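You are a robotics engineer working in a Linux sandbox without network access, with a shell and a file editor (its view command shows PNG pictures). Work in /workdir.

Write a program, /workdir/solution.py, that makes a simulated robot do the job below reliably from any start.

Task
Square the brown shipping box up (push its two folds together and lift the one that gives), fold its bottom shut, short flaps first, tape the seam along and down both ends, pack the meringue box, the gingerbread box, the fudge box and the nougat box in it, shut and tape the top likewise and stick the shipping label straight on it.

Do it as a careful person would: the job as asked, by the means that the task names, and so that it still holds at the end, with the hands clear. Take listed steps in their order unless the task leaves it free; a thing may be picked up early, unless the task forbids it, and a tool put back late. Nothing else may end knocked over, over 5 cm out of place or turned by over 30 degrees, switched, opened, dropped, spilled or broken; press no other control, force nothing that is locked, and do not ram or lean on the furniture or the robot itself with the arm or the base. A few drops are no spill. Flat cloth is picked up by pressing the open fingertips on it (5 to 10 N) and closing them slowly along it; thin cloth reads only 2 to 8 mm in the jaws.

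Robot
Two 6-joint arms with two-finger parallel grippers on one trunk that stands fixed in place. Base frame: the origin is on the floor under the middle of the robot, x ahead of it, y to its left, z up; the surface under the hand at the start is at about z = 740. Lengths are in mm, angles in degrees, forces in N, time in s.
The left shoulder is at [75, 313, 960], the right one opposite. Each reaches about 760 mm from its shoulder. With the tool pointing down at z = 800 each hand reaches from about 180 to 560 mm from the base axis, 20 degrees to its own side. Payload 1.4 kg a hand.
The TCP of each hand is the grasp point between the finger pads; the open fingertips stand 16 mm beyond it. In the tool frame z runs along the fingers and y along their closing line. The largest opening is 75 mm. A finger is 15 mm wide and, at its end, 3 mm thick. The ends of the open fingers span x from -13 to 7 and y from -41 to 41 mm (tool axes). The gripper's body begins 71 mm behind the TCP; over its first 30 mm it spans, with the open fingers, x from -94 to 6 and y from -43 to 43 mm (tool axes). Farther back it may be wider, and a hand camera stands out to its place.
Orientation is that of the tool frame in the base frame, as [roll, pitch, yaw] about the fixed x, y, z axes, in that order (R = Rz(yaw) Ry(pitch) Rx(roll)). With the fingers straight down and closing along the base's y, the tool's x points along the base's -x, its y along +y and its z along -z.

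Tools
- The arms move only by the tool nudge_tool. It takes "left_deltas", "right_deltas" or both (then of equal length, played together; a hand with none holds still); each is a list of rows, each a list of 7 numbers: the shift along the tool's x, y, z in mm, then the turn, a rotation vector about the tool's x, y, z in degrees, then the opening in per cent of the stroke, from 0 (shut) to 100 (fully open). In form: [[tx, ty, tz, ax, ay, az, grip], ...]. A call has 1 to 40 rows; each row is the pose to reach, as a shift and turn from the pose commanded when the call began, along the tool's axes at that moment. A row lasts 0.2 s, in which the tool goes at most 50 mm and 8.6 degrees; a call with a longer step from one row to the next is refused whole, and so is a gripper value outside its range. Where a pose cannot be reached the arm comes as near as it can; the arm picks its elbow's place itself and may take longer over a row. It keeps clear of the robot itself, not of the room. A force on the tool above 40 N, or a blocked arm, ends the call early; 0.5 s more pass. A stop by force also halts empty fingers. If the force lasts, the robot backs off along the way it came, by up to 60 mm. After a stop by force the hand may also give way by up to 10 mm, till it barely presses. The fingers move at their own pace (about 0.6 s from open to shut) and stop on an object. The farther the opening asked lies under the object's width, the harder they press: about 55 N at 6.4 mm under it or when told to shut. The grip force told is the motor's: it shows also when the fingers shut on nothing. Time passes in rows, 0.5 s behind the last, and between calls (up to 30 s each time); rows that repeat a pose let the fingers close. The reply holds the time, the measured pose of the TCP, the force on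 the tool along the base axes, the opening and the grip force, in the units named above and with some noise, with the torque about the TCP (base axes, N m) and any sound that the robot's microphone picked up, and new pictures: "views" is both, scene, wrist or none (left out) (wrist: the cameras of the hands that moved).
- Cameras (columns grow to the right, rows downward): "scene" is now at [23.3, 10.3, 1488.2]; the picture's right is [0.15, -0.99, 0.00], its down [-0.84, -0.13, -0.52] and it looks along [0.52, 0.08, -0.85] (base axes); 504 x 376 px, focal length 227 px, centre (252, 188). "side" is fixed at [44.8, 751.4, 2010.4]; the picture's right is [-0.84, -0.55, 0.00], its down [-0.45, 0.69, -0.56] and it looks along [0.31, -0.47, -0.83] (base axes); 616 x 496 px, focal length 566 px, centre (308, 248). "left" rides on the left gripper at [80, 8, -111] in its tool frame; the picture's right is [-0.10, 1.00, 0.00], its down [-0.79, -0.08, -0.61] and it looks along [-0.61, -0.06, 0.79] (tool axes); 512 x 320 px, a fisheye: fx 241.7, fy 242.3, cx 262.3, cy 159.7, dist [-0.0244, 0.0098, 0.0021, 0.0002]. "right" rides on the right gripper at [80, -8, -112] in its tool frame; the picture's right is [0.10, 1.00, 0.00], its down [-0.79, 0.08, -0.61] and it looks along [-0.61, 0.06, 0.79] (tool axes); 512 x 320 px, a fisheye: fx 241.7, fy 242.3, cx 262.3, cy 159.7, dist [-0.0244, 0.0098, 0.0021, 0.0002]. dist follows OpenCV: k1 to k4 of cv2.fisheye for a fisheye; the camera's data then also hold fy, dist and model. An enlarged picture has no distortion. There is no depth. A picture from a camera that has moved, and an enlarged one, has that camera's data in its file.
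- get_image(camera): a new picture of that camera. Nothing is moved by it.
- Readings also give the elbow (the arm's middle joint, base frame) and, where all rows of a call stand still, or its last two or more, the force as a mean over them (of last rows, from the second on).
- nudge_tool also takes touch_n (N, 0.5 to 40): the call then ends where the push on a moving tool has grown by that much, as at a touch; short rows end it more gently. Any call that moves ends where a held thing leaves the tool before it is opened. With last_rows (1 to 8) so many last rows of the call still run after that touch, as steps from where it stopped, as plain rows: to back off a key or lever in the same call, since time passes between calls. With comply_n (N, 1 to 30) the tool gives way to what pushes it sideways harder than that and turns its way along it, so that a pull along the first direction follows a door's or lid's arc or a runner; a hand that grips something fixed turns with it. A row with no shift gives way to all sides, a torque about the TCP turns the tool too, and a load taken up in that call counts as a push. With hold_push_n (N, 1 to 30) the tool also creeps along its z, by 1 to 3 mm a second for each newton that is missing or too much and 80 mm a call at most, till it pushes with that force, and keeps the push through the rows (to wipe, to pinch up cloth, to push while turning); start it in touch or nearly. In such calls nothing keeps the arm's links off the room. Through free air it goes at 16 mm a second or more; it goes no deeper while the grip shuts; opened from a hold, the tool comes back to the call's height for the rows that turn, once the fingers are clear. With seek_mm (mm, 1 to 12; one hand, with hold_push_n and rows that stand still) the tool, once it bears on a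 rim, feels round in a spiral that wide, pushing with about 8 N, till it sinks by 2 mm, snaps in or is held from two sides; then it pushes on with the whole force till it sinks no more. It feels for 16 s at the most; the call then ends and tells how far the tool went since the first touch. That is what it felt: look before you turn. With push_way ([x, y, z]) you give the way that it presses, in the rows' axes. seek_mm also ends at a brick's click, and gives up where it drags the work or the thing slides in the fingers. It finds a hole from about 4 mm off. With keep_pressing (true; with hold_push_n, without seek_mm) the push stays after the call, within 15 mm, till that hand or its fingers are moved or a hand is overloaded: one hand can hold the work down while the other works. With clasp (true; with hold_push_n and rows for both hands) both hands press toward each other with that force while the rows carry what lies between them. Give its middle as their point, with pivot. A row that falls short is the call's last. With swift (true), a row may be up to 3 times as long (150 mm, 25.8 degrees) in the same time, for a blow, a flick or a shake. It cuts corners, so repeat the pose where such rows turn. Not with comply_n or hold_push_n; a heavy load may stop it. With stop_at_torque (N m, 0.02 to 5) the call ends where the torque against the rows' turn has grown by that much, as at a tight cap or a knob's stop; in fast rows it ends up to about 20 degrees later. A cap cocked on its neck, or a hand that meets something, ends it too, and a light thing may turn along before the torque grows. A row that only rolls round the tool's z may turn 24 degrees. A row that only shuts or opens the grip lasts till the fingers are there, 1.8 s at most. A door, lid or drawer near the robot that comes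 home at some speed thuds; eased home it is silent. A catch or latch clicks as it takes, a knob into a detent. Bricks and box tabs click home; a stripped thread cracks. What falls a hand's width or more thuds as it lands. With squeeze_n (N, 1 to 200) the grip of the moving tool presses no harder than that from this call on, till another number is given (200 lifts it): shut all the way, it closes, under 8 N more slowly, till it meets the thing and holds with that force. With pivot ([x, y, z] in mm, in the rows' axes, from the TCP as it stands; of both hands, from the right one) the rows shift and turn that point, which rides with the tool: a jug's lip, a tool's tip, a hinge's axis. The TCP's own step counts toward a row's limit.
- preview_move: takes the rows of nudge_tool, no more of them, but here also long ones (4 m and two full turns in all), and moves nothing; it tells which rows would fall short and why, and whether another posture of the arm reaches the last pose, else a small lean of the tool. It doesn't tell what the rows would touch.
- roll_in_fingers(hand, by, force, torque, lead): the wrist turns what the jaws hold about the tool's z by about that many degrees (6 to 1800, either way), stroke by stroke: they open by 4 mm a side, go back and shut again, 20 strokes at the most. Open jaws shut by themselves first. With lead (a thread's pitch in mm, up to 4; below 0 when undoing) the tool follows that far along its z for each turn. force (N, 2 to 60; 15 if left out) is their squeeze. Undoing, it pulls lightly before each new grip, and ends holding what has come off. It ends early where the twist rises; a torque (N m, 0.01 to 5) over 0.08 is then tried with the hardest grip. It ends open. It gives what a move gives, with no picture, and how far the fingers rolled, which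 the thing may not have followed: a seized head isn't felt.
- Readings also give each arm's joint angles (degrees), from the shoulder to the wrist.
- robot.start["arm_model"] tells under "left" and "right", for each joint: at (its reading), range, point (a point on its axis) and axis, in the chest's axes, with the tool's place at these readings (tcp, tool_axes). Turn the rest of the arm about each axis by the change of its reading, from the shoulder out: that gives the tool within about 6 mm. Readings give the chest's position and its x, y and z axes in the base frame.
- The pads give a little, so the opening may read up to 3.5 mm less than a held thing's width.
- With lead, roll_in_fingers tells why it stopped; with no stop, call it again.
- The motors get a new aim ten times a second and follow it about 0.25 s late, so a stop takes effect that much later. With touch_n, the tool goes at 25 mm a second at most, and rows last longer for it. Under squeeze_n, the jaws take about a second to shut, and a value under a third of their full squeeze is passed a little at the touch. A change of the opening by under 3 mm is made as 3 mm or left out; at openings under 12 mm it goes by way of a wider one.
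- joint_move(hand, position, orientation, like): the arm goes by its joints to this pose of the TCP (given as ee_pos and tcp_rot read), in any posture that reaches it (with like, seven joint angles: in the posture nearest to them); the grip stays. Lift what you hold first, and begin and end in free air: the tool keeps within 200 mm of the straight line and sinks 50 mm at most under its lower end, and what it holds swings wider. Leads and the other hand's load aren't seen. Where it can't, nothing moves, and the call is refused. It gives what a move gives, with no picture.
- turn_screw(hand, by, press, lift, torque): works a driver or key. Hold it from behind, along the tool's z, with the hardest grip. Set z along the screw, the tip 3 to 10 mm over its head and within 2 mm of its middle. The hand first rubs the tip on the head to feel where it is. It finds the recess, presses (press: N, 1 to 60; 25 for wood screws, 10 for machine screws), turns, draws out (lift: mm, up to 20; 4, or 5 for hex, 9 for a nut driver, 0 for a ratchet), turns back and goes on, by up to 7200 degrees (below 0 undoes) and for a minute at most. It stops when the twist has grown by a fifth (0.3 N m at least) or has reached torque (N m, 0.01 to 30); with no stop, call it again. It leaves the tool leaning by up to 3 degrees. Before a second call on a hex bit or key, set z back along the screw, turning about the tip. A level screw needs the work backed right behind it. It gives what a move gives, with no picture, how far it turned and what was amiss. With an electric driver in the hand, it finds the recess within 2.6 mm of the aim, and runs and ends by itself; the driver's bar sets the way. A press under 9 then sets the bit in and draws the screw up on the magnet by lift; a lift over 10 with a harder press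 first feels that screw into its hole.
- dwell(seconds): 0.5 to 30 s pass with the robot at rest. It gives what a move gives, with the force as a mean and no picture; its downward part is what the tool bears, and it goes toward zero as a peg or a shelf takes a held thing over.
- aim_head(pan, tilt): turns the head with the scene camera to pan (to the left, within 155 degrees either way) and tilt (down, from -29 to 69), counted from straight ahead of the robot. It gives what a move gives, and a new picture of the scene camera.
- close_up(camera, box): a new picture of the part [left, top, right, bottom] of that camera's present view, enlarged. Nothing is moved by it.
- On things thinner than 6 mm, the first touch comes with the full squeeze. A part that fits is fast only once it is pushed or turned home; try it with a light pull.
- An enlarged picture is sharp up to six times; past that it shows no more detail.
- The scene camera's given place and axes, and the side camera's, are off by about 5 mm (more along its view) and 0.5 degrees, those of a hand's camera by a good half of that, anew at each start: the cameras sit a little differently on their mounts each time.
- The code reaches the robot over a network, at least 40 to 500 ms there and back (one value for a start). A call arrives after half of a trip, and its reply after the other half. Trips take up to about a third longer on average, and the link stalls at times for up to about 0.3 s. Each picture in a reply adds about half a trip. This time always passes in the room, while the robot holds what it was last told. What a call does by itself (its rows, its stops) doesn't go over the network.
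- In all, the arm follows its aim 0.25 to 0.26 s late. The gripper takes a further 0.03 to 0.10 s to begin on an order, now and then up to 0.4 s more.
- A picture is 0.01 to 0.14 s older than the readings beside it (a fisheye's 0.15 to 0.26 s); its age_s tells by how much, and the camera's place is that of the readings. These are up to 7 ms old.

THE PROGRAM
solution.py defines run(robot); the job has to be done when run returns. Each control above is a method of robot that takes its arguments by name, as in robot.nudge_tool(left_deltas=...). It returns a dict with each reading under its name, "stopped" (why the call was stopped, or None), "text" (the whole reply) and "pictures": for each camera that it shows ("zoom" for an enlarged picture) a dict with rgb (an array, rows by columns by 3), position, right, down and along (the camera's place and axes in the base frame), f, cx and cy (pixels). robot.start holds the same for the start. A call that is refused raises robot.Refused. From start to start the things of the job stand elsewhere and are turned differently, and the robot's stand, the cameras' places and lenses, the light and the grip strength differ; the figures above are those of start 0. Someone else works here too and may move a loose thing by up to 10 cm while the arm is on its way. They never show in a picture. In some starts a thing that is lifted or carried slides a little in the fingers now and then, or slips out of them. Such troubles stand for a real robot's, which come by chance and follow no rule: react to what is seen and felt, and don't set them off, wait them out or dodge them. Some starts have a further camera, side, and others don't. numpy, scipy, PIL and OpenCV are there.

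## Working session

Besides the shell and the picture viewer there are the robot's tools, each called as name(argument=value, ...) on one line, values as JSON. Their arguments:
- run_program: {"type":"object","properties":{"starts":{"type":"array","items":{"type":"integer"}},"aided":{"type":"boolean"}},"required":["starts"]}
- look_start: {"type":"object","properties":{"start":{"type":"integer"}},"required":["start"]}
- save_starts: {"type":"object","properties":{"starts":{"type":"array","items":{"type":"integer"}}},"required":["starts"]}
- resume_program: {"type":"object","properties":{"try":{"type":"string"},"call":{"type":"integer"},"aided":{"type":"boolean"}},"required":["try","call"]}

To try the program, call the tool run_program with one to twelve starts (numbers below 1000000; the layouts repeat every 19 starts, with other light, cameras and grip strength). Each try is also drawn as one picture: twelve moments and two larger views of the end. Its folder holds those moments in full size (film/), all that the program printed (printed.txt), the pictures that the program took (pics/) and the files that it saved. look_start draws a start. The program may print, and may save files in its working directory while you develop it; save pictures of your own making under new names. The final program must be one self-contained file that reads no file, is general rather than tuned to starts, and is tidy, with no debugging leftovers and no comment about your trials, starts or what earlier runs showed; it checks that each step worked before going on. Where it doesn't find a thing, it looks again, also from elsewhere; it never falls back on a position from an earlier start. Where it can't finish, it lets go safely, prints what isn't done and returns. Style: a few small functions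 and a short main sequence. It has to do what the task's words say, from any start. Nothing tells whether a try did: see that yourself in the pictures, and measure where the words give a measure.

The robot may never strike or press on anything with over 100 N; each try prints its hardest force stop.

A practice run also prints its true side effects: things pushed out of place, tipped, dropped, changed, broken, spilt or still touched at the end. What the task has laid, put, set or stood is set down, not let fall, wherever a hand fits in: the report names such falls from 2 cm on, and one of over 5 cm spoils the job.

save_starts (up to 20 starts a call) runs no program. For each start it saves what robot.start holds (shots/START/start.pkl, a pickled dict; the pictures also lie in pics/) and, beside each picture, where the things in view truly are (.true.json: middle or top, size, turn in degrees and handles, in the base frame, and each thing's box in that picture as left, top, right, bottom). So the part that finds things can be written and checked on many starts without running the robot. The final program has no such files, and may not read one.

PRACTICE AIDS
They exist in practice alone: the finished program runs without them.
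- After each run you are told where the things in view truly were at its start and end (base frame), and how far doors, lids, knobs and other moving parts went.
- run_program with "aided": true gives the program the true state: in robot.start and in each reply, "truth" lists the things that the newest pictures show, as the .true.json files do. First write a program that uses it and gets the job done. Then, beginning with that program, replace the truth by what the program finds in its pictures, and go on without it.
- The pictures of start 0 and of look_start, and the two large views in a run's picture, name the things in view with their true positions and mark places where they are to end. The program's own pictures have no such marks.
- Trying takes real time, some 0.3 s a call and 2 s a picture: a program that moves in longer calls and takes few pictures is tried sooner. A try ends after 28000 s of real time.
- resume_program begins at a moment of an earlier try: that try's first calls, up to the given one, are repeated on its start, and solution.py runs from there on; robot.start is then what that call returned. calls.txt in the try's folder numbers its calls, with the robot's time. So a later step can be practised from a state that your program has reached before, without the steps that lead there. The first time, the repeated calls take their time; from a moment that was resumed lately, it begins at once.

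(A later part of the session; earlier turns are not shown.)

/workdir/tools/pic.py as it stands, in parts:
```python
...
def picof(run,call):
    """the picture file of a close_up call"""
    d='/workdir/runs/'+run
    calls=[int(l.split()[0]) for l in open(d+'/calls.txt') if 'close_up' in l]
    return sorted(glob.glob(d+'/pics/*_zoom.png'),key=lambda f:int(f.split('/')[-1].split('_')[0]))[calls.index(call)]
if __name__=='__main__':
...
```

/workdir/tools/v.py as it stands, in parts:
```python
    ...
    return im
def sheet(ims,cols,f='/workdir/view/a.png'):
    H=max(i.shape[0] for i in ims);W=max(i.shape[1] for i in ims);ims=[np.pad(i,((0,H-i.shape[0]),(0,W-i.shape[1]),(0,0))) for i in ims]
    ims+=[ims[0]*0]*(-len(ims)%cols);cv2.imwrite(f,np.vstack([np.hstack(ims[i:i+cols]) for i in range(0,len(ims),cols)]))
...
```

```bash
cd /workdir; awk '/^== 14/{f=1} f' runs/116_start196/log.txt | cut -c1-220 | head -50; echo; awk '/^== 14/{f=1} /^== 15/{f=0} f' runs/116_start200/log.txt | cut -c1-220 | head -50
```

```text
== 14 fold_short call 860 t=2037 01:06 cpu 112
search (0, 0, 0, 0) [414.9 -43.5 792.5] 12.8 0.47 0.82 (0, 0, 0, 0):1.47 (0, 0, 0, 81):1.40 (0, 81, 0, 0):1.34
flaps (0, 0, 0, -3) [414.  -41.8 792.5] 13.3 0.48
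easiest 6 -35 5.3
settle left 1 6 [ 0.  -0.7 -0.  -0.  -0.5  0.2] [-0.2 -1.3  1.1  0.6 -1.4 -0.9]
settle left 2 7 [ 0.1 -0.7 -0.1 -0.5  0.4  0.1] [-0.1 -2.   1.   0.1 -1.   0.3]
UNREACH 1  3 [ 28.4  65.3  19.4  80.8  62.2 -36. ]
UNREACH 2  5 [ 28.3  68.7  12.8  84.5  61.9 -36.1]
UNREACH 3  7 [ 28.1  68.8  12.8  84.8  61.5 -36.2]
STOP stopped in row 37 (left hand): the force on the tool passed its limit at 40 N (the readings are from after the stop); the commanded pose is now the measured one [] [(array([ 26.6,  70.3,  16. ,  87. ,  57.9, -37.5])
MISS fold_short stopped in row 37 (left hand): the force on the tool passed its limit at 40 N (the readings are from after the stop); the commanded pose is now the measured one
== None withdraw call 875 t=2074 01:07 cpu 115
#876 miss! | bbf=90 btf=-10 bw=92 lw=88 rbf=90 rw=88 | in [432.0, -41.0, 750.0] 102.0 | tips [528.6  -2.  911.7] [ 271.7 -475.1  993.7] | F [-16   9  -8] [0 1 1]
search (0, 0, 0, 0) [448.8 -26.3 792.5] 20.0 0.47 0.84 (0, 0, 0, 0):1.47 (0, 0, 0, 81):1.37 (0, 81, 0, 0):1.35
flaps (0, 0, 0, 0) [449.  -26.5 792.5] 20.2 0.47
easiest 6 -35 5.3
#897 moved! | bw=92 fbf=90 lw=88 rbf=90 rw=88 | in [415.0, -38.0, 748.0] 104.0 | tips [324.2 -33.7 894.2] [ 271.7 -475.1  993.7] | F [ 4 -2  6] [0 0 0]
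search (0, 0, 0, 0) [412.5 -36.2 792.5] 14.8 0.46 0.81 (0, 0, 0, 0):1.46 (0, 0, 0, 81):1.38 (0, 81, 0, 0):1.35
flaps (0, 0, 0, -3) [412.6 -34.1 792.5] 15.2 0.48
easiest 6 -35 5.3
settle left 3 6 [-0.  -0.3 -0.6 -0.2  0.1  0. ] [-0.4 -0.4  0.2  0.5  0.7  0.6]
UNREACH 1  3 [ 26.7  64.9  20.8  81.6  60.5 -35.4]
UNREACH 2  4 [ 26.6  69.   12.8  85.9  60.3 -35.5]
UNREACH 3  5 [ 26.5  69.1  12.8  86.1  60.  -35.6]
STOP stopped in row 4 (left hand): the force on the tool passed its limit at 40 N (the readings are from after the stop); the commanded pose is now the measured one [] [(array([ 25.7,  69.9,  16. ,  87. ,  58. , -36.4]),
MISS fold_short stopped in row 4 (left hand): the force on the tool passed its limit at 40 N (the readings are from after the stop); the commanded pose is now the measured one
== None withdraw call 915 t=2170 01:09 cpu 124
#916 miss! | bbf=90 btf=-9 bw=92 rbf=90 rw=88 | in [436.0, -34.0, 749.0] 104.0 | tips [527.7  12.3 901.7] [ 271.9 -474.8  993.7] | F [-9  5  1] [0 0 1]
search (0, 0, 0, 0) [478.6  -0.3 792.5] 35.6 0.44 0.85 (0, 0, 0, 0):1.44 (0, 0, 0, 81):1.37 (0, 81, 0, 0):1.31
search (0, 0, 0, 0) [479.4  -0.8 792.5] 35.3 0.49 0.79 (0, 0, 0, 0):1.49 (0, 0, 0, 81):1.42 (0, 81, 0, 0):1.33
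search (0, 0, 0, 0) [478.6  -0.1 792.5] 35.9 0.44 0.85 (0, 0, 0, 0):1.44 (0, 0, 0, 81):1.37 (0, 81, 0, 0):1.28
flaps (0, 0, -3, 0) [478.6  -0.5 792.5] 35.8 0.44
easiest 6 -35 5.3
#936 moved! | bw=92 fbf=90 lw=88 rbf=90 rw=88 | in [419.0, -34.0, 749.0] 105.0 | tips [327.5 -33.5 895.1] [ 272.  -474.7  993.7] | F [ 8 -4  6] [0 0 0]
search (0, 0, 0, 0) [416.4 -33.5 792.5] 15.6 0.46 0.81 (0, 0, 0, 0):1.46 (0, 0, 0, 81):1.38 (0, 81, 0, 0):1.34
flaps (0, 0, 0, -3) [415.5 -30.5 792.5] 16.0 0.48
easiest 6 -35 5.3
UNREACH 1  2 [ 26.1  64.2  22.2  80.9  60.5 -35.3]
UNREACH 2  4 [ 26.   66.6  17.7  83.4  60.2 -35.4]
UNREACH 3  5 [ 25.9  69.1  12.8  86.2  60.  -35.5]
STOP stopped in row 3 (left hand): the force on the tool passed its limit at 40 N (the readings are from after the stop); the commanded pose is now the measured one [] [(array([ 25.1,  69.9,  16. ,  87. ,  58. , -36.2]),
MISS fold_short stopped in row 3 (left hand): the force on the tool passed its limit at 40 N (the readings are from after the stop); the commanded pose is now the measured one
== None withdraw call 954 t=2267 01:11 cpu 136
#955 miss! | bbf=90 btf=-9 bw=92 rbf=90 rw=88 | in [434.0, -31.0, 749.0] 104.0 | tips [531.1  16.6 900.8] [ 272.  -474.7  993.7] | F [-12   4   0] [0 0 1]
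STOP stopped in row 5 (left hand): the force on the tool passed its limit at 40 N (the readings are from after the stop); the commanded pose is now the measured one [] [(array([ 25.7,  61.3,  26.2,  72.4,  62.3, -35.7]),
MISS withdraw stopped in row 5 (left hand): the force on the tool passed its limit at 40 N (the readings are from after the stop); the commanded pose is now the measured one
#959 miss! | bbf=90 btf=-2 bw=92 rbf=90 rw=88 | in [434.0, -31.0, 749.0] 104.0 | tips [525.2  16.9 894.8] [ 272.  -474.7  993.7] | F [ 8 -4  3] [ 1  0 -1]
search (0, 0, 0, 0) [440.4 -18.4 792.5] 15.4 0.49 0.82 (0, 0, 0, 0):1.49 (0, 0, 0, 81):1.41 (0, 81, 0, 0):1.37
flaps (-3, -3, 0, 0) [440.3 -17.9 792.5] 15.3 0.49
easiest 6 -35 5.3

== 14 fold_short call 846 t=1779 01:00 cpu 105
search (0, 0, 0, 0) [412.3   1.4 792.5] 13.8 0.47 0.86 (0, 0, 0, 0):1.47 (0, 0, 0, 81):1.39 (0, 81, 0, 0):1.32
flaps (-3, 0, -3, 0) [412.4   4.7 792.5] 11.7 0.47
easiest 0 -5 0.0
settle left 3 11 [ 0.1 -0.  -2.2  1.4 -0.4 -0.2] [-0.5 -2.   0.3 -0.1  0.4  0.4]
UNREACH 1  2 [ 23.2  64.6  22.9  83.6  58.8 -51.4]
UNREACH 2  4 [ 23.1  69.   14.1  88.4  58.5 -51.5]
UNREACH 3  6 [ 23.   69.6  13.2  89.2  58.2 -51.7]
#862 flared! | bbf=89 btf=-8 bw=92 lw=88 rbf=90 rw=88 | in [419.0, -7.0, 755.0] 101.0 | tips [511.6  49.5 892.6] [ 254.4 -476.4 1002.2] | F [-10   3  10] [ 3 -1  1]
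search (0, 0, 0, 0) [413.5   1.6 792.5] 13.2 0.47 0.84 (0, 0, 0, 0):1.47 (0, 0, 0, 81):1.39 (0, 81, 0, 0):1.34
flaps (-3, 0, 0, 0) [413.9   5.1 792.5] 11.3 0.48
easiest 0 -5 0.0
#883 flared! | fbf=90 ftf=-16 lbf=90 lw=88 rbf=90 rw=88 | in [418.0, -8.0, 752.0] 101.0 | tips [306.2  10.3 889.3] [ 252.9 -476.  1002.1] | F [ 2 -2 11] [ 2 -2  1]
search (0, 0, 0, 0) [412.7   1.5 792.5] 13.5 0.47 0.83 (0, 0, 0, 0):1.47 (0, 0, 0, 81):1.39 (0, 81, 0, 0):1.36
flaps (-3, 0, 0, 0) [413.5   5.  792.5] 11.4 0.49
easiest 0 -5 0.0
confirm shipping box [-0.2 -2.2] 0.49 [-0.2 -2.3] 0.49
lag 10 [3, 8]
lag 20 [7, 11]
lag 30 [10, 13]
lag 45 [5, 8]
lag 60 [4, 7]
lag 75 [4, 7]
lag 90 [5, 5]
lag 105 [7, 5]
lag 120 [9, 6]
lag 132 [8, 5]
lag 136 [9, 5]
#913 held! | bbf=90 fbf=90 ftf=-3 lbf=90 ltf=127 lw=88 rbf=90 rtf=130 rw=88 | in [418.0, -8.0, 748.0] 101.0 | tips [387.  66. 806.] [416.3 -64.9 803. ] | F [ 0 -4  8] [-2  3  8]
search (0, 81, 0, 81) [412.5   1.9 792.5] 13.3 0.52 0.86 (0, 81, 0, 81):1.52 (0, 81, 0, 0):1.33 (0, 0, 0, 81):1.31
flaps (-3, 78, 0, 72) [414.4   3.4 792.5] 10.4 0.55
```

```bash
cd /workdir; awk '/^== 15/{f=1} /^== 16/{f=0} f' runs/116_start193/log.txt | grep -v "^settle\|^search\|^press" | cut -c1-330 | head -60; echo; grep -h "^lag" runs/116_*/log.txt | tr -d '[],' | awk '{m=$3>$4?$3:$4; if(m>M[$2])M[$2]=m} END{for(k in M) print k,M[k]}' | sort -n | tr '\n' ';'
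```

```text
== 15 fold_long call 876 t=1685 01:00 cpu 111
flaps (0, 81, 0, 72) [406.7  -2.2 792.5] 16.4 0.5
easiest 0 -5 0.0
confirm shipping box [3.9 0.7] 0.47 [3.9 0.6] 0.47
#906 bent! 58 | bbf=90 btf=59 bw=92 fbf=90 ltf=94 rbf=90 rtf=95 rw=88 | in [395.0, -11.0, 748.0] 106.0 | tips [416.4  90.4 867.2] [387.2  -7.2 838.5] | F [-2  4  7] [-1 -1  4]
flaps (0, 86, 33, 86) [407.7  -5.3 792.5] 17.0 0.51
easiest 0 -5 0.0
easiest 0 [-10, 0, 63] 0.0
#941 flat! | bbf=90 btf=90 bw=92 fbf=90 lbf=90 ltf=90 lw=88 rtf=90 | in [395.0, -13.0, 748.0] 106.0 | tips [303.4  50.6 896. ] [432.   -9.6 844.9] | F [ 5 -3 -1] [ 4  0 15]
#946 bent! 74 | bbf=90 btf=90 bw=92 ftf=74 ltf=90 lw=88 rbf=90 rtf=90 rw=88 | in [396.0, -13.0, 748.0] 106.0 | tips [354.   65.5 856.7] [431.9 -10.  844.5] | F [-4  0  9] [ 3 -1 14]
easiest 0 -5 0.0
#956 moved! | bbf=90 btf=53 bw=92 fbf=90 ftf=44 ltf=89 rbf=90 rtf=89 rw=88 | in [426.0, -21.0, 748.0] 155.0 | tips [343.7 -17.9 882.3] [412.5 -13.  960.6] | F [-1 -2  3] [ 1  0 -3]
STOP None ["left hand out of reach, approached as far as the arm can: row 2 (row 2: the arm would meet the robot's body; short by 5.0 mm and 0.0 degrees)"] [(array([ 58.4, -10. , 145.1, -21.1, 114.7,  33.5]), array([ 11.3, -23. , -14.1,  43.4,  17.9, -16.1]), [2.3, -4.8, -5.3])]
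MISS fold_long an arm can't get there
== None withdraw call 960 t=1878 01:04 cpu 117
#961 miss! | bbf=90 btf=53 bw=92 fbf=90 ftf=43 ltf=89 rbf=90 rtf=89 rw=88 | in [426.0, -21.0, 748.0] 155.0 | tips [338.7  -5.6 888.7] [412.8 -12.7 961.9] | F [0 0 2] [ 2  0 -2]
route left 8 (np.float64(1.560559612776462), 24) 6.508130771983289 103.13701282971618
flaps (42, 88, 54, 88) [437.1 -14.2 792.5] 65.7 0.58
easiest 0 -5 0.0
#986 moved! | bbf=90 btf=53 bw=92 fbf=90 ftf=40 ltf=89 rbf=90 rtf=89 rw=88 | in [403.0, -6.0, 748.0] 105.0 | tips [342.2  64.9 883. ] [ 280.5 -463.8  997.3] | F [3 1 5] [ 3 -3  2]
flaps (33, 88, 54, 88) [414.8   0.6 792.5] 15.8 0.58
easiest 0 -5 0.0
easiest 0 [-10, 0, 63] 0.0
#1021 flat! | bbf=90 btf=90 bw=92 ftf=33 lbf=90 ltf=90 lw=88 rtf=90 rw=88 | in [402.0, -6.0, 748.0] 106.0 | tips [337.8  65.8 886.8] [434.8  -6.4 845.6] | F [1 2 0] [ 0 -3 14]
#1025 bent! 70 | bbf=90 btf=90 bw=92 ftf=71 ltf=90 lw=88 rbf=90 rtf=90 rw=88 | in [403.0, -6.0, 748.0] 106.0 | tips [359.8  73.3 857.3] [435.4  -6.3 845. ] | F [-5 -2 10] [-1 -2 15]
easiest 0 -5 0.0
#1035 moved! | bbf=90 btf=53 bw=92 fbf=90 ftf=43 ltf=89 rbf=90 rtf=89 rw=88 | in [427.0, -20.0, 748.0] 156.0 | tips [342.  -19.6 882.4] [421.9  -9.  961.4] | F [-2  0  5] [ 3  0 -3]
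STOP None ["left hand out of reach, approached as far as the arm can: row 3 (row 3: the arm would meet the robot's body; short by 6.0 mm and 0.0 degrees)"] [(array([ 59.1,  -9.5, 144.6, -20.7, 115.7,  32.8]), array([ 11.2, -20.3, -14. ,  39.7,  17.6, -15.1]), [3.4, -4.7, -4.8])]
MISS fold_long an arm can't get there
== None withdraw call 1039 t=2058 01:08 cpu 126
#1040 miss! | bbf=90 btf=53 bw=92 fbf=90 ftf=43 ltf=89 rbf=90 rtf=89 rw=88 | in [427.0, -19.0, 748.0] 156.0 | tips [338.5  -3.8 886.9] [421.9  -9.  962.5] | F [ 0 -1 -1] [ 2  0 -2]
flaps (39, 88, 54, 88) [435.4 -12.  792.5] 66.6 0.55
easiest 0 -5 0.0
STOP None ["left hand out of reach, approached as far as the arm can: row 1 (row 1: the arm would meet the robot's body; short by 4.0 mm and 1.0 degrees)"] [(array([ 52. ,  13.5, 154.1, -58.6, 103.4,  45.2]), array([ 0.4, -0.6,  0.6,  1.1, -0.9,  0.6]), [1.6, 0.0, -1.8])]
MISS fold_long an arm can't get there
== None withdraw call 1060 t=2104 01:09 cpu 132
#1061 miss! | bbf=90 btf=53 bw=92 fbf=90 ftf=43 ltf=89 rbf=90 rtf=89 rw=88 | in [427.0, -19.0, 748.0] 156.0 | tips [340.9 -23.6 884.2] [ 280.4 -461.5  998.7] | F [1 0 0] [ 3 -4  2]
flaps (36, 88, 54, 88) [435.6 -12.3 792.5] 66.6 0.57
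easiest 0 -5 0.0
STOP None ["left hand out of reach, approached as far as the arm can: row 1 (row 1: the arm would meet the robot's body; short by 3.0 mm and 1.0 degrees)"] [(array([ 53.4,  12.2, 152.9, -55.2, 105.5,  43.1]), array([ 0.5, -1.1,  0.8,  1.3, -0.6,  0.7]), [2.0, -1.0, -4.0])]
MISS fold_long an arm can't get there
== None withdraw call 1074 t=2134 01:09 cpu 135
#1075 miss! | bbf=90 btf=53 bw=92 fbf=90 ftf=38 ltf=88 rbf=90 rtf=89 rw=88 | in [427.0, -19.0, 748.0] 156.0 | tips [338.7 -27.1 885.5] [ 279.6 -461.1  998.7] | F [0 0 0] [ 4 -3  1]
flaps (33, 88, 54, 88) [435.6 -12.2 792.5] 66.6 0.56
easiest 0 -5 0.0
#1098 moved! | bbf=90 btf=53 bw=92 fbf=90 ftf=31 ltf=88 rbf=90 rtf=89 rw=88 | in [406.0, -7.0, 749.0] 106.0 | tips [336.5  62.4 886.6] [ 278.7 -459.9  999.1] | F [0 1 1] [ 1 -1  0]
flaps (36, 88, 54, 88) [417.3   1.7 792.5] 16.9 0.56
easiest 0 -5 0.0
easiest 0 [-10, 0, 63] 0.0
#1129 flat! | bbf=90 btf=90 bw=92 ftf=36 lbf=90 ltf=90 lw=88 rtf=90 rw=88 | in [406.0, -8.0, 748.0] 106.0 | tips [344.3  64.5 887.8] [438.2  -3.5 844. ] | F [-4  2  0] [-1 -2 14]
#1136 bent! 74 | bbf=90 btf=90 bw=92 ftf=74 ltf=90 lw=88 rbf=90 rtf=90 rw=88 | in [406.0, -8.0, 748.0] 107.0 | tips [365.4  72.3 856.7] [438.6  -2.6 844.6] | F [-2 -2  7] [ 0 -2 14]
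easiest 0 -5 0.0
#1146 moved! | bbf=90 btf=53 bw=92 fbf=90 ftf=45 ltf=89 rbf=90 rtf=89 rw=88 | in [427.0, -25.0, 748.0] 155.0 | tips [343.8 -19.9 883.4] [424.   -4.4 957.8] | F [-2 -2  8] [ 2  2 -2]
flaps (42, 88, 54, 88) [436.2 -17.8 792.5] 65.5 0.59

10 9;20 12;30 13;45 13;60 9;75 11;90 11;105 18;120 16;132 13;136 11;
```

```bash
cd /workdir; for s in 193 202 197; do echo "### $s"; awk '/^== 18/{f=1} f' runs/116_start$s/log.txt | grep -v "^search" | cut -c1-260 | head -48; done
```

```text
### 193
== 18 stick_label call 1380 t=2735 01:24 cpu 156
flaps (90, 90, 90, 90) [437.7 -18.9 792.5] 65.4 0.45
label [  0.5 -25.9   0. ] 0.3 0.31
found shipping label [493.7 309.7 815. ] -6.6 0.81
easiest 0  2.2
confirm shipping label [-0.4 -0.3] 0.95 [-0.4 -0.4] 0.96
#1399 pinch! 0.3 | bbf=90 btf=90 bw=92 ftf=90 ltf=90 rbf=90 | in [427.0, -25.0, 748.0] 155.0 | tips [452.2 312.1 825.9] [ 287.  -466.   998.1] | F [-3 -1  3] [ 1 -1 -1]
label [23.  18.6  0. ] 2.1 0.55
confirm shipping box [0.4 1.9] 0.45 [0.4 1.9] 0.45
#1424 laid! | bbf=90 btf=90 bw=92 fbf=90 ftf=90 ltf=90 rbf=90 rtf=90 rw=88 | in [427.0, -25.0, 748.0] 155.0 | tips [416.7  33.2 859.7] [ 286.9 -466.8 1000.5] | F [2 1 4] [ 1 -1  0]
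easiest 3 [150, 60, 0] 1.0
UNREACH 1  9 [ 31.3  67.7  12.2  98.2  61.8 -97. ]
UNREACH 2  2 [ 31.3  65.4  21.3  84.9  61.8 -97. ]
settle right 1 7 [-0.2 -0.  -0.7  2.1  0.3 -0. ] [-0.3 -1.4 -0.2  5.2  0.7  0.9]
settle right 3 12 [-0.2  1.2 -0.6  2.6 -0.2 -0.1] [ 0.3  2.2 -3.8  8.1  0.7 -0.5]
MISS stick_label something is in the way of the right hand
== None withdraw call 1430 t=2824 01:27 cpu 161
#1431 miss! | bbf=90 btf=90 bw=92 ftf=90 ltf=90 lw=88 rbf=90 rtf=90 rw=88 | in [427.0, -25.0, 748.0] 156.0 | tips [416.3  34.2 859.1] [497.6   7.6 865.7] | F [ 1 -1  3] [-10  -4  -4]
flaps (90, 90, 90, 90) [435.5 -16.7 792.5] 66.4 0.52
label [3.2 2.  0. ] 0.0 0.97
easiest 0 [60, 60, 0] 0.0
flaps (90, 90, 90, 90) [435.4 -16.4 792.5] 66.6 0.51
label [3.3 1.9 0. ] 0.0 0.97
ALL DONE t=2895 01:28
### 202
== 18 stick_label call 1201 t=2360 01:16 cpu 137
flaps (90, 90, 90, 90) [442.5 -12.9 792.5] 65.7 0.45
label [  0.2 -25.9   0. ] 0.3 0.31
found shipping label [484.5 269.9 815. ] 29.2 0.81
easiest 1  0.8
confirm shipping label [ 0.4 -0.2] 0.85 [ 0.4 -0.3] 0.85
settle left 1 11 [ 0.2  1.   0.   1.8 -0.5 -0.2] [ 1.   3.   0.7  3.2 -1.8  0.2]
settle left 2 10 [ 0.2  0.9  0.   1.8 -0.5 -0.2] [ 1.2  3.9  0.7  5.1 -2.3 -1.1]
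MISS stick_label something is in the way of the left hand
== None withdraw call 1211 t=2376 01:17 cpu 139
#1212 miss! | bbf=90 btf=90 bw=92 ftf=90 ltf=90 rbf=90 rtf=90 rw=88 | in [445.0, -12.0, 748.0] 156.0 | tips [423.9 231.  827.8] [ 256.5 -494.3  993.9] | F [-4  8 16] [ 1  0 -3]
flaps (90, 90, 90, 90) [439.2 -24.6 792.5] 70.4 0.47
label [ 0.6 21.3  0. ] 0.5 0.31
found shipping label [484.5 269.9 815. ] 29.2 0.82
easiest 3  2.4
confirm shipping label [ 0.2 -0.1] 0.97 [ 0.2 -0.2] 0.97
#1235 pinch! 0.1 | bbf=90 btf=90 bw=92 fbf=90 ftf=90 lbf=90 ltf=90 rbf=90 | in [442.0, -24.0, 748.0] 160.0 | tips [448.6 248.2 826.8] [ 256.5 -495.3  996.2] | F [-5  2  4] [ 2 -1 -2]
label [ 24.1 -21.2   0. ] 0.2 0.64
confirm shipping box [0.3 3.4] 0.5 [0.3 3.3] 0.5
#1251 laid! | bbf=90 btf=90 bw=92 fbf=90 ftf=90 ltf=90 rbf=90 rtf=90 rw=88 | in [442.0, -24.0, 748.0] 160.0 | tips [414.7  26.8 860.5] [ 256.4 -495.7  998. ] | F [ 1 -1  5] [ 2  0 -1]
easiest 6 [120, 54, 0] 5.1
UNREACH 1  5 [ 26.8  68.3  13.6  90.3  55.4 -72.7]
STOP None ['right hand out of reach, approached as far as the arm can: row 29 (row 29: joint 4 at its end (1 is at the shoulder); short by 25.0 mm and 5.0 degrees)'] [(array([ 26.8,  68.3,  16. ,  87. ,  55.4, -72.7]), array([ 2.4,  1.6,  0.4, -0.3, -1.7, -3.6
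MISS stick_label an arm can't get there
== None withdraw call 1254 t=2461 01:19 cpu 143
#1255 miss! | bbf=90 btf=90 bw=92 fbf=90 ftf=90 ltf=90 lw=88 rbf=90 rw=88 | in [442.0, -24.0, 748.0] 160.0 | tips [414.3  27.  860.5] [511.2 -19.1 918.5] | F [ 1 -1  5] [-3 -2  2]
UNREACH 1  4 [ 24.1  66.6  16.3  87.4  56.3 -70.6]
UNREACH 2  4 [ 24.1  66.6  16.   87.5  56.4 -70.6]
UNREACH 3  4 [ 24.1  66.6  15.5  87.7  56.4 -70.7]
flaps (90, 90, 90, 90) [438.2 -23.2 792.5] 70.9 0.51
label [4.9 2.8 0. ] 0.4 0.97
easiest 0 [60, 60, 0] 0.0
settle right 1 7 [-0.1 -0.5 -0.4  0.   0.2 -0.3] [ 0.4 -2.3 -1.   0.8 -0.6  0.7]
flaps (90, 90, 90, 90) [437.  -23.1 792.5] 70.9 0.52
label [5.5 2.9 0. ] 0.3 0.97
ALL DONE t=2540 01:21
### 197
== 18 stick_label call 1234 t=2423 01:20 cpu 140
flaps (90, 90, 90, 90) [443.1  42.9 792.5] 66.8 0.51
label [1.7 3.6 0. ] 0.4 0.28
found shipping label [562.5 389.1 815. ] -7.9 0.83
easiest 0  0.0
confirm shipping label [-0.1 -0.3] 0.96 [-0.1 -0.4] 0.95
#1254 pinch! 0.3 | bbf=90 btf=90 bw=91 rw=89 | in [445.0, 41.0, 748.0] 156.0 | tips [521.9 394.2 828.7] [ 259.4 -505.1 1005. ] | F [-3 -1  2] [ 1 -1 -2]
label [24.5 18.1  0. ] 0.6 0.61
confirm shipping box [0.3 0.1] 0.52 [0.4 0. ] 0.52
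#1270 laid! | bbf=90 btf=90 bw=91 fbf=90 ftf=90 ltf=90 rbf=90 rtf=90 rw=89 | in [445.0, 41.0, 748.0] 156.0 | tips [421.5  94.8 860.5] [ 259.6 -505.9 1006.9] | F [1 0 5] [ 0 -1 -1]
easiest 6 [120, 54, 0] 5.5
UNREACH 1  33 [ 32.2  70.3  13.1  85.2  58.  -60.6]
MISS stick_label an arm can't get there
== None withdraw call 1271 t=2485 01:22 cpu 142
#1272 miss! | bbf=90 btf=90 bw=91 fbf=90 ftf=90 ltf=90 rbf=90 rtf=90 rw=89 | in [445.0, 41.0, 748.0] 156.0 | tips [421.3  94.8 860.7] [ 259.7 -505.7 1007.4] | F [1 0 5] [ 0  0 -2]
```

```bash
cd /workdir; for s in 197 199; do echo "### $s"; grep -B7 -A9 "finger has missed" runs/116_start$s/log.txt | grep -v "^   gun" | cut -c1-260; done; echo; grep -h -A3 "shut! " runs/116_*/log.txt | grep -E "shut!|flaps" | sed -E 's/\|.*tips/ /' | cut -c1-120 | paste - - | head -30
```

```text
### 197
see gun left [-9.5  3.1 -1.2] [-0.   0.3 -3.6] 0.79
see gun right [ 3.6  1.  -0.7] [0.  0.4 2.5] 0.78
confirm shipping box [ 0.5 -0.2] 0.55 [ 0.6 -0.2] 0.55
#413 shut! -4.9 | bbf=90 bw=91 fbf=89 ftf=-5 lbf=90 lw=89 rbf=90 | in [448.0, 39.0, 915.0] -27.0 | tips [361.5  57.5 918.6] [ 639.2  -60.8 1138.9] | F [-2 -1 24] [-9 -1 -6]
search (90, 90, 90, 90) [448.1  39.7 871. ] 63.9 0.46 0.95 (90, 90, 90, 90):1.46
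flaps (90, 90, 90, 90) [447.9  39.6 871. ] 64.0 0.46
MISS tape a finger has missed its flap
== None withdraw call 415 t=881 00:45 cpu 71
#416 miss! | bbf=90 bw=91 fbf=89 ftf=-5 lbf=90 lw=89 rbf=90 | in [448.0, 39.0, 915.0] -27.0 | tips [363.2  55.1 920.1] [ 639.6  -61.9 1138.9] | F [-4  1 22] [-9 -2 -6]
UNREACH 1  2 [ 8.1 54.6 22.7 20.8 34.6  2.2]
STOP stopped in row 14 (right hand): the arm was blocked; the commanded pose is now the measured one [] [(array([-35.,   0.,  85.,  10.,  60.,   0.]), array([ 0.1, -2.4, -3.7, -5.7,  1. , -1.5]), [-5.9, 3.4, -10.9])]
MISS withdraw stopped in row 14 (right hand): the arm was blocked; the commanded pose is now the measured one
#424 miss! | lw=89 | in [442.0, 26.0, 916.0] -25.0 | tips [257.9 476.  999.5] [ 488.5 -508.7 1229. ] | F [1 0 1] [ -6   4 -12]
search (44, 88, 52, 88) [444.1  25.9 871. ] 65.6 0.51 0.86 (44, 88, 52, 88):1.51 (90, 90, 90, 90):1.44
--
see gun left [-1.5 -4.8 -0.7] [ 0.  -0.7 -3.9] 0.8
see gun right [ 1.5  1.1 -0.2] [-0.   0.6  3.5] 0.79
confirm shipping box [ 0.5 -1.1] 0.59 [ 0.6 -1.2] 0.59
#1057 shut! -5.0 | bbf=90 btf=90 bw=91 fbf=90 ftf=86 rbf=90 rtf=90 rw=89 | in [444.0, 41.0, 748.0] 156.0 | tips [350.8  56.6 840. ] [ 646.2  -30.3 1058.5] | F [-3 -2 24] [-11  -2  -5]
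search (90, 90, 90, 90) [443.2  42.7 792.5] 66.9 0.58 0.84 (90, 90, 90, 90):1.58
flaps (90, 90, 90, 90) [439.5  44.2 792.5] 67.1 0.57
MISS tape a finger has missed its flap
== None withdraw call 1059 t=2096 01:11 cpu 131
#1060 miss! | bbf=90 btf=90 bw=91 fbf=90 ftf=86 rbf=90 rtf=90 rw=89 | in [444.0, 41.0, 748.0] 156.0 | tips [353.2  54.  842.5] [ 646.2  -30.3 1058.5] | F [-4  1 24] [-11  -2  -5]
search (44, 88, 52, 88) [442.2  42.6 792.5] 67.1 0.58 0.89 (44, 88, 52, 88):1.58 (90, 90, 90, 90):1.46
flaps (48, 88, 54, 88) [442.2  42.5 792.5] 67.0 0.66
easiest 7 35 6.2
see gun right [ 6.3  3.2 -0. ] [-0.  -0.8 -2.2] 0.82
confirm shipping box [ 0.8 -1.6] 0.66 [ 0.6 -1.7] 0.65
### 199
see gun left [ 4.1 -2.8  0.3] [ 0.  -0.4  0.3] 0.79
see gun right [-1.8 -2.4 -0.8] [-0.  -0.2  0.8] 0.76
confirm shipping box [1.2 0.4] 0.49 [1.1 0.1] 0.49
#452 shut! -3.0 | bbf=90 bw=91 fbf=88 ftf=-2 lbf=90 lw=89 rbf=90 | in [438.0, -4.0, 916.0] -23.0 | tips [359.8  16.1 920.5] [ 641.   -82.7 1120.4] | F [-1 -2 22] [-10  -1  -8]
search (90, 90, 90, 90) [444.9  -0.2 871. ] 66.7 0.47 0.95 (90, 90, 90, 90):1.47
flaps (90, 90, 90, 90) [444.4  -0.  871. ] 66.8 0.47
MISS tape a finger has missed its flap
== None withdraw call 454 t=982 00:46 cpu 78
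#455 miss! | bbf=90 bw=91 fbf=87 ftf=-2 lbf=90 lw=89 rbf=90 | in [438.0, -4.0, 916.0] -23.0 | tips [361.5  12.5 924.2] [ 641.   -82.7 1120.4] | F [-2  0 19] [-11   0  -8]
search (44, 88, 52, 88) [441.9  -8.1 871. ] 69.0 0.5 0.86 (44, 88, 52, 88):1.50 (90, 90, 90, 90):1.40
flaps (54, 88, 54, 88) [441.9  -8.2 871. ] 68.8 0.58
easiest 0 -5 0.0
see gun right [-3.1  1.5  1.8] [ 0.   0.2 -2.9] 0.78
confirm shipping box [0.6 1.3] 0.52 [0.6 1.4] 0.52

#469 shut! -5.2   [358.4  31.9 918.3] [ 639.3  -78.9 1130.1] | F [-1 -2 23] [-13  -2  -8]	flaps (90, 90, 90, 90) [443.1   7.2 871. ] 65.7 0.53
#1083 shut! -7.5   [357.5  39.9 837.5] [ 642.3  -72.3 1050.6] | F [-2  0 23] [-13  -2  -5]	flaps (90, 90, 90, 90) [439.2   8.2 792.5] 65.3 0.6
#389 shut! -2.9   [361.7  26.2 920.6] [ 641.9  -84.3 1122.9] | F [-1 -1 23] [-6  0 -5]	flaps (90, 90, 90, 90) [444.2  -5.  871. ] 66.9 0.53
#1225 shut! -7.2   [356.3  18.6 837.8] [ 640.7  -97.9 1050.2] | F [-3  2 25] [-10   0  -5]	flaps (90, 90, 90, 90) [435.3 -17.1 792.5] 65.6 0.58
#421 shut! -8.2   [359.2  -9.  915.3] [ 635.3 -131.3 1121.1] | F [ 0  1 24] [-9 -1 -8]	flaps (90, 90, 90, 90) [441.6 -38.7 871. ] 64.9 0.56
#413 shut! -4.9   [361.5  57.5 918.6] [ 639.2  -60.8 1138.9] | F [-2 -1 24] [-9 -1 -6]	flaps (90, 90, 90, 90) [447.9  39.6 871. ] 64.0 0.46
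#443 shut! -5.2   [366.2  63.2 918.3] [ 644.2  -57.1 1138.4] | F [-1  1 24] [ 0  0 -2]	flaps (90, 90, 90, 90) [443.5  27.8 871. ] 65.4 0.55
#1057 shut! -5.0   [350.8  56.6 840. ] [ 646.2  -30.3 1058.5] | F [-3 -2 24] [-11  -2  -5]	flaps (90, 90, 90, 90) [439.5  44.2 792.5] 67.1 0.57
#1081 shut! -5.5   [362.3  77.5 839.5] [ 646.4  -35.4 1063. ] | F [-1  2 24] [-12  -3  -5]	flaps (90, 90, 90, 90) [443.2  43.  792.5] 66.7 0.57
#396 shut! -6.0   [358.9  -6.7 917.5] [ 640.9 -119.7 1121.9] | F [ 0  0 23] [-13   0  -9]	flaps (90, 90, 90, 90) [444. -36. 871.] 66.8 0.53
#1051 shut! -9.4   [351.4  19.1 835.6] [ 636.2  -96.9 1045. ] | F [-1  1 25] [-11   0  -6]	flaps (90, 90, 90, 90) [436.2 -13.7 792.5] 65.3 0.57
#452 shut! -3.0   [359.8  16.1 920.5] [ 641.   -82.7 1120.4] | F [-1 -2 22] [-10  -1  -8]	flaps (90, 90, 90, 90) [444.4  -0.  871. ] 66.8 0.47
#480 shut! -6.2   [362.8  25.9 917.3] [ 643.6  -74.2 1120. ] | F [ 0  0 24] [-10  -1  -7]	flaps (90, 90, 90, 90) [441.   -3.8 871. ] 68.3 0.52
#1090 shut! -5.7   [354.8  19.1 839.3] [ 635.3  -95.  1043.1] | F [-5  2 25] [-12   0  -4]	flaps (90, 90, 90, 90) [436.2 -11.4 792.5] 65.1 0.59
#390 shut! -0.8   [362.3  17.7 922.7] [ 646.   -84.6 1125.1] | F [-2  0 21] [-13   0  -7]	flaps (90, 90, 90, 90) [447.6   1.  871. ] 66.5 0.55
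#1074 shut! -4.9   [355.1  14.4 840.1] [ 646.8  -84.5 1045.9] | F [-3  1 25] [-11   0  -4]	flaps (90, 90, 90, 90) [442.4  -5.5 792.5] 65.5 0.57
#373 shut! -4.6   [365.6  23.7 918.9] [ 646.1  -86.8 1125.3] | F [-1  0 24] [-9  0 -7]	flaps (90, 90, 90, 90) [447.1  -6.8 871. ] 67.8 0.52
#1028 shut! -6.3   [353.1  13.  838.7] [ 638.8 -107.6 1048.7] | F [-3  0 25] [-11   0  -4]	flaps (90, 90, 90, 90) [441.2 -12.7 792.5] 61.9 0.56
#399 shut! -5.8   [359.7  22.4 917.7] [ 639.3  -85.4 1130.4] | F [-1  1 24] [-14  -1  -8]	flaps (90, 90, 90, 90) [440.   -8.5 871. ] 67.3 0.52
#1037 shut! -6.3   [354.2  17.5 838.7] [ 643.2  -85.4 1050. ] | F [-2 -1 24] [-10  -1  -4]	flaps (90, 90, 90, 90) [439.8 -11.2 792.5] 65.8 0.55
#398 shut! -7.1   [358.8  22.  916.4] [ 635.6  -93.5 1119.9] | F [-2  0 22] [-10   0  -7]	flaps (90, 90, 90, 90) [442.6  -6.2 871. ] 65.3 0.53
#999 shut! -8.6   [351.4  18.  836.4] [ 634.6 -100.8 1038.7] | F [-2 -1 24] [-10  -1  -4]	flaps (90, 90, 90, 90) [434.6 -14.3 792.5] 63.8 0.6
#399 shut! -4.4   [362.3  25.7 919.1] [ 642.3  -80.7 1119.3] | F [ 0 -1 24] [-13   0  -7]	flaps (90, 90, 90, 90) [441.9  -7.3 871. ] 67.2 0.51
#1030 shut! -5.5   [357.5  17.3 839.5] [ 646.1  -83.5 1049.5] | F [-2  1 24] [-11  -1  -5]	flaps (90, 90, 90, 90) [445.1  -9.1 792.5] 65.7 0.54
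#383 shut! -8.6   [357.3  16.4 914.9] [ 636.  -105.4 1126. ] | F [ 0  1 22] [-12  -1  -8]	flaps (90, 90, 90, 90) [439.3 -17.  871. ] 66.2 0.51
#1011 shut! -7.4   [354.9  21.2 837.6] [ 634.5  -98.7 1043.4] | F [-3  2 23] [-11   0  -5]	flaps (90, 90, 90, 90) [433.8 -12.6 792.5] 65.4 0.57
#1116 shut! -7.5   [357.   19.  837.5] [ 642.   -96.9 1045.7] | F [-2  5 21] [-9  0 -4]	flaps (90, 90, 90, 90) [438.2 -14.2 792.5] 65.4 0.57
```

```bash
cd /workdir; grep -h -A3 "shut! " runs/116_*/log.txt runs/113_*/log.txt | grep -E "shut!|^flaps" | sed -E 's/\|.*tips/ /; s/flaps \(.*\)//; s/\|.*//; s/[][]/ /g' | paste - - | awk '{a=$13*3.14159/180; printf "%.0f ", ($4-$10)*cos(a)+($5-$11)*sin(a)}'; echo; grep -B14 -A3 "left its track" runs/116_start207/log.txt | cut -c1-200; grep -h "^tape" runs/116_*/log.txt | cut -c1-150 | awk 'NR%1==0' | head -48;  grep -B12 "slides from under" runs/116_start19[19]/log.txt | cut -c20-200
```

```text
-12 -5 -4 -0 -8 -22 0 -23 -0 -7 -6 -19 -1 -7 -19 -18 -3 -19 -2 -9 -9 -8 -0 -12 -3 -2 -4 -0 -1 -14 -0 -19 -7 -9 -11 -22 -1 -16 -17 -8 -9 -8 -2 -12 -14 -19 
bear {'left': array([ 2.5,  3.5, -9.1])}
[105.4  12.   47.    0.   11. ] [102.    0.8  12.4] trim [ 2.4  1.2 -0. ] 18 1 L [ 14.3 -64.   -8.3] [-4.  0. 16.] [-3. -1.  9.]
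[105.4  13.   47.    0.    0. ] [105.5   0.6  16.7] trim [ 2.7  1.2 -0. ] 18 1 L [ 13.9 -63.7  -8.2] [-4. -1. 17.] [-1. -2. -7.]
[140.  16.  47.] [139.3  -0.4  16.1] trim [0. 0. 0.] 18 1 L [ 19.  -62.9 -12. ] [-3.  0. 22.] [-3.  8. -4.]
[138. -15.  47.] [137.6  -1.8 -14.2] trim [0. 0. 0.] 18 1 L [ 19.  -62.6 -11.9] [-5.  0. 22.] [ 3. -5. -4.]
[126. -15.  47.  -2.   0.] [130.1  -2.9 -17.2] trim [0.  4.3 3.2] 18 1 L [ 19.  -62.4 -11.8] [-4.  1. 23.] [ 5. -8. -8.]
[126. -15.  47.  -4.   0.] [128.1  -2.  -17.1] trim [0.  4.8 3.6] 19 1 L [ 19.  -62.4 -11.8] [-4. -0. 22.] [ 6. -8. -7.]
[126. -15.  47.  -6.   0.] [126.9  -1.3 -16.6] trim [0.  4.8 3.7] 19 1 L [ 19.  -62.4 -11.8] [-3.  1. 22.] [ 7. -8. -9.]
[126. -15.  47.  -9.   0.] [123.9  -0.2 -15.1] trim [0.  4.8 3.7] 19 1 L [ 18.6 -62.4 -11.8] [-4.  0. 22.] [ 9. -6. -6.]
  #1090 heard: snap
[135.6 -27.   47.   -9.    0. ] [124.8   1.3 -22.1] trim [0.  4.8 3.7] 19 2 L [ 19.  -63.1 -12.2] [-4.  1. 22.] [ 5. -1.  3.]
[135.6 -40.   47.   -9.    0. ] [124.5  -3.7 -22.3] trim [-0.   3.5  2.5] 19 2 L [ 19.  -63.1 -12.2] [-4.  0. 23.] [8. 2. 5.]
[135.6 -53.   47.   -9.    0. ] [125.9 -13.  -23. ] trim [-0.   1.3 -0.3] 19 2 L [ 19.  -63.1 -12.2] [-3.  0. 22.] [8. 2. 8.]
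[135.6 -66.   47.   -9.    0. ] [128.5 -20.7 -25. ] trim [-0.  -0.7 -3.9] 19 2 L [ 19.1 -62.8 -12.1] [-4.  0. 22.] [ 9.  2. 10.]
MISS tape the roller has left its track
== None withdraw call 1093 t=1997 01:10 cpu 126
   gun [ 196.7   94.1 1009.3] [325.6  59.7 820. ] box [433.8 -12.6 792.5] [{'centre': [265.0, 59.0, 949.0], 'yaw': -27.0, 'tilt': 94, 'handles': [[198.0, 95.0, 1006.0]]}]
#1094 miss! | bbf=90 btf=90 bw=92 ftf=90 ltf=90 rbf=90 rtf=90 rw=88 | in [441.0, -18.0, 748.0] 155.0 | tips [442.7  52.4 832.9] [230.9  91.8 976.8] | F [ 3 -2 22] [-9  2 10]
tape [57. 55. 54. 54. 55. 54. 54. 55. 53. 54. 53. 53. 52. 51. 51. 50. 51. 50. 48. 48. 48. 27. 27. 26.]
tape [56. 56. 55. 54. 54. 54. 54. 54. 54. 53. 52. 53. 52. 51. 51. 51. 50. 49. 48. 49. 49. 35. 27. 26.]
tape [-0. -1.  1.  1.  2.  3.  2.  4.  2.  2.  5.  9. -0.  1.  1.  1.  1.  2. -1. -0.  1. -0.  2.  0.]
tape [54. 54. 53. 53. 52. 53. 52. 52. 49. 51. 52. 51. 48. 50. 48. 48. 47. 47. 46. 45. 43. 25. 24. 22.]
tape [54. 54. 54. 53. 53. 53. 52. 51. 52. 52. 52. 51. 51. 51. 52. 50. 48. 50. 50. 51. 50. 36. 33. 32.]
tape [53. 53. 52. 52. 52. 53. 53. 53. 53. 53. 52. 53. 53. 52. 51. 50. 49. 52. 49. 51. 49. 41. 35. 33.]
tape [ -0.  -1.   2.   2.   3.   3.   3.   2.   1.   3.   5.   7.   2.   2.   2.   2.   2. -12.   1.   0.   1.  -1.   0.   1.]
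tape [54. 50. 51. 50. 52. 52. 51. 52. 51. 50. 50. 51. 51. 49. 49. 50. 48. 48. 47. 46. 46. 30. 25. 22.]
tape [57. 55. 56. 56. 56. 56. 55. 54. 55. 53. 54. 55. 54. 54. 52. 52. 55. 50. 51. 50. 51. 29. 27. 27.]
tape [59. 55. 57. 56. 55. 55. 55. 55. 54. 55. 52. 54. 52. 53. 53. 52. 53. 53. 51. 51. 51. 32. 26. 27.]
tape [-1.  2.  2.  2.  3.  2. -1.  5.  3.  4.  4.  1.  1. -0.  1.  0.  1.  0.  0.  0.  2.  1. -0.  1.]
tape [58. 56. 57. 55. 54. 56. 59. 56. 55. 54. 55. 56. 55. 56. 54. 54. 54. 52. 51. 53. 51. 20. 16. 17.]
tape [59. 55. 56. 55. 55. 54. 56. 54. 54. 53. 54. 54. 55. 53. 54. 52. 54. 52. 52. 51. 51. 18. 16. 17.]
tape [-1. -1. -0.  6.  2.  5.  2.  7.  7.  7.  5. -1. -1.  2.  1.  0. -0. -3.  0.  1. -0.  0. -1. -0.]
tape [57. 55. 54. 52. 56. 56. 53. 53. 52. 53. 52. 52. 51. 50. 51. 50. 50. 49. 51. 49. 47.  9. 11. 13.]
tape [59. 57. 55. 55. 55. 56. 53. 56. 52. 54. 53. 53. 54. 52. 51. 52. 49. 50. 49. 51. 47. 29. 27. 24.]
tape [59. 54. 54. 56. 54. 55. 54. 54. 54. 55. 54. 52. 52. 51. 51. 51. 50. 50. 49. 48. 47. 27. 27. 27.]
tape [-1.  1. -0.  0.  3.  3.  3. -0.  3.  5.  5.  7.  2. -0.  0. -0.  1. -1. -2. -1.  1. -3.  0.  2.]
tape [55. 55. 53. 55. 54. 53. 51. 53. 50. 49. 51. 51. 49. 49. 48. 47. 47. 45. 44. 44. 44. 25. 24. 23.]
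tape [54. 52. 52. 53. 53. 53. 52. 53. 52. 52. 52. 52. 50. 51. 51. 51. 51. 50. 49. 48. 48. 26. 26. 26.]
tape [54. 54. 53. 53. 54. 52. 53. 52. 53. 52. 52. 52. 51. 51. 51. 51. 50. 50. 49. 48. 48. 27. 26. 26.]
tape [-0. -1. -0.  2.  3.  2.  1.  3.  3.  4.  4.  6.  2.  1.  1.  1.  2.  1. -0. -1. -0. -1. -0.  1.]
tape [53. 52. 52. 52. 52. 52. 51. 51. 51. 51. 51. 50. 49. 48. 48. 48. 47. 47. 46. 46. 45. 26. 25. 25.]
tape [58. 57. 55. 56. 56. 57. 58. 56. 57. 57. 55. 57. 58. 56. 58. 56. 56. 55. 56. 56. 55. 38. 37. 38.]
tape [61. 56. 55. 55. 55. 56. 58. 56. 56. 56. 57. 57. 56. 57. 58. 56. 56. 55. 55. 56. 55. 38. 37. 37.]
tape [-1. -2. -0.  0.  3.  3.  3.  0.  3.  2.  3.  8. -0.  1.  1.  2.  0.  3. -1. -1.  0.  0.  1.  1.]
tape [57. 55. 54. 56. 56. 55. 56. 56. 56. 56. 55. 56. 55. 55. 52. 53. 53. 53. 52. 51. 52. 23. 23. 23.]
tape [56. 55. 55. 56. 56. 56. 56. 55. 54. 55. 54. 54. 53. 53. 54. 52. 53. 52. 51. 50. 50. 29. 30. 29.]
tape [56. 56. 56. 56. 54. 55. 56. 56. 53. 55. 54. 55. 55. 55. 53. 53. 53. 50. 50. 50. 51. 40. 28. 30.]
tape [ 1.  0. -1.  1.  2.  4.  3.  4.  3.  3.  5.  5.  0.  1.  1.  2.  1.  2. -0.  0.  1. -1.  0.  1.]
tape [56. 54. 53. 55. 54. 54. 54. 55. 54. 52. 52. 51. 52. 52. 52. 51. 50. 49. 49. 48. 48. 23. 23. 22.]
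tape [51. 50. 51. 51. 50. 52. 50. 50. 49. 50. 49. 50. 49. 48. 50. 49. 50. 49. 48. 47. 48. 36. 36. 35.]
tape [53. 52. 51. 51. 51. 50. 51. 49. 50. 50. 50. 49. 49. 50. 50. 50. 49. 49. 48. 48. 48. 38. 36. 36.]
tape [-1. -1. -1.  2.  2.  2.  4.  4.  3.  5.  7.  5.  3.  3.  4.  4. -5.  2.  2.  4.  2. -0.  1.  2.]
tape [51. 51. 50. 49. 48. 49. 49. 49. 48. 48. 48. 48. 47. 48. 49. 48. 46. 45. 47. 45. 45. 39. 34. 33.]
tape [58. 57. 57. 58. 57. 56. 56. 57. 56. 55. 55. 56. 54. 56. 55. 54. 55. 53. 54. 52. 54. 37. 34. 32.]
tape [58. 56. 57. 57. 58. 56. 59. 55. 55. 57. 56. 55. 57. 56. 55. 55. 56. 53. 51. 53. 53. 38. 33. 36.]
tape [ 1. -1.  1.  1.  1.  5.  3.  2.  3.  1.  3. -1.  1.  2.  1.  2.  1.  1. -1.  0.  0. -2.  0.  1.]
tape [56. 57. 58. 55. 55. 53. 55. 55. 55. 53. 53. 54. 53. 53. 54. 52. 50. 49. 51. 49. 47. 37. 26. 26.]
tape [57. 55. 55. 55. 55. 55. 53. 54. 55. 54. 53. 53. 53. 51. 53. 52. 52. 51. 50. 50. 49. 29. 29. 29.]
tape [56. 56. 56. 55. 54. 54. 55. 54. 55. 54. 54. 53. 53. 51. 54. 52. 52. 51. 50. 48. 50. 37. 28. 29.]
tape [-1. -1.  0.  1.  1.  4.  2.  4.  5.  3.  4. -2.  1.  1.  1.  1.  1.  0. -1.  0.  2. -1. -1.  1.]
tape [54. 52. 53. 53. 54. 53. 53. 52. 53. 52. 53. 51. 51. 51. 50. 49. 49. 47. 48. 47. 46. 32. 27. 27.]
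tape [57. 56. 56. 56. 55. 55. 55. 54. 54. 55. 53. 51. 52. 51. 52. 50. 50. 49. 48. 47. 48. 29. 26. 29.]
tape [57. 57. 54. 55. 54. 55. 54. 55. 56. 55. 52. 52. 51. 53. 52. 52. 49. 50. 49. 49. 47. 33. 30. 28.]
tape [ 1. -1. -0.  3.  1.  2.  2.  3.  3.  4.  5.  1.  0.  0.  1.  1. -0. -5. -1. -1.  0. -1. -1. -0.]
tape [57. 53. 54. 54. 54. 53. 53. 54. 53. 52. 51. 51. 51. 51. 48. 48. 46. 46. 46. 44. 43. 29. 23. 22.]
og.txt-easiest 4 [145, 0] 4.0
og.txt-easiest 3 [-30, 78, 24] 0.7
og.txt-confirm shipping box [0.9 0.7] 0.46 [1.  0.8] 0.46
og.txt-touch -10 {'left': -2.4, 'right': -1.6}
og.txt-outside [-12.6  -0.   -7.6]
og.txt-at [-6.2  2.2 -8.9]
og.txt-at [ 7.1  0.4 -8.2]
og.txt-touch -10 {'left': -1.8}
og.txt-landed [15.3  0.3 -8.7]
og.txt-bear {'left': array([-5.2,  2.1, -3.9])}
og.txt-bearing [  9.8   2.5 -12.7]
og.txt-bear {'right': array([-10.2,  17.5,   4.8])}
og.txt:MISS square_up the box slides from under the left hand

og.txt-confirm shipping box [ 0.8 -0.2] 0.43 [ 0.8 -0. ] 0.43
og.txt-touch -10 {'left': -0.3, 'right': 2.5}
og.txt-settle left 1 6 [ 0.1  0.   0.4  0.6 -0.1  0.1] [ 0.4 -0.5 -0.5 -1.2 -0.7 -0.5]
og.txt-outside [-12.8   0.6  -7.5]
og.txt-at [-2.9 -0.7 -7.7]
og.txt-at [ 7.5  0.7 -7.3]
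og.txt-touch -10 {'left': -2.4}
og.txt-landed [10.7  2.3 -9.4]
og.txt-bear {'left': array([-3.7, -0. , -2.4])}
og.txt-bearing [  6.2   2.  -12.6]
og.txt-bear {'right': array([-5.8, 14.4,  6.3])}
og.txt-bear {'right': array([-8.1, 10.4,  0.4])}
og.txt:MISS square_up the box slides from under the left hand
```

```bash
cd /workdir; cat > /tmp/f1.py <<'EOF'
import cv2,glob,numpy as np
ims=[]
for d in sorted(glob.glob('/workdir/runs/116_*')):
    if '196' in d or '197' in d: continue
    z=sorted(glob.glob(d+'/pics/*_zoom.png'),key=lambda f:int(f.split('/')[-1].split('_')[0]))
    im=cv2.imread(z[-2]);h,w=im.shape[:2];im=im[int(h*.2):int(h*.9),int(w*.2):int(w*.8)];im=cv2.resize(im,(400,350));cv2.putText(im,d[-3:],(4,22),0,.7,(0,255,255),2);ims.append(im)
cv2.imwrite('/workdir/view/a.png',np.vstack([np.hstack(ims[:5]),np.hstack(ims[5:10])]))
EOF
python3 /tmp/f1.py
```

```text
(no output)
```

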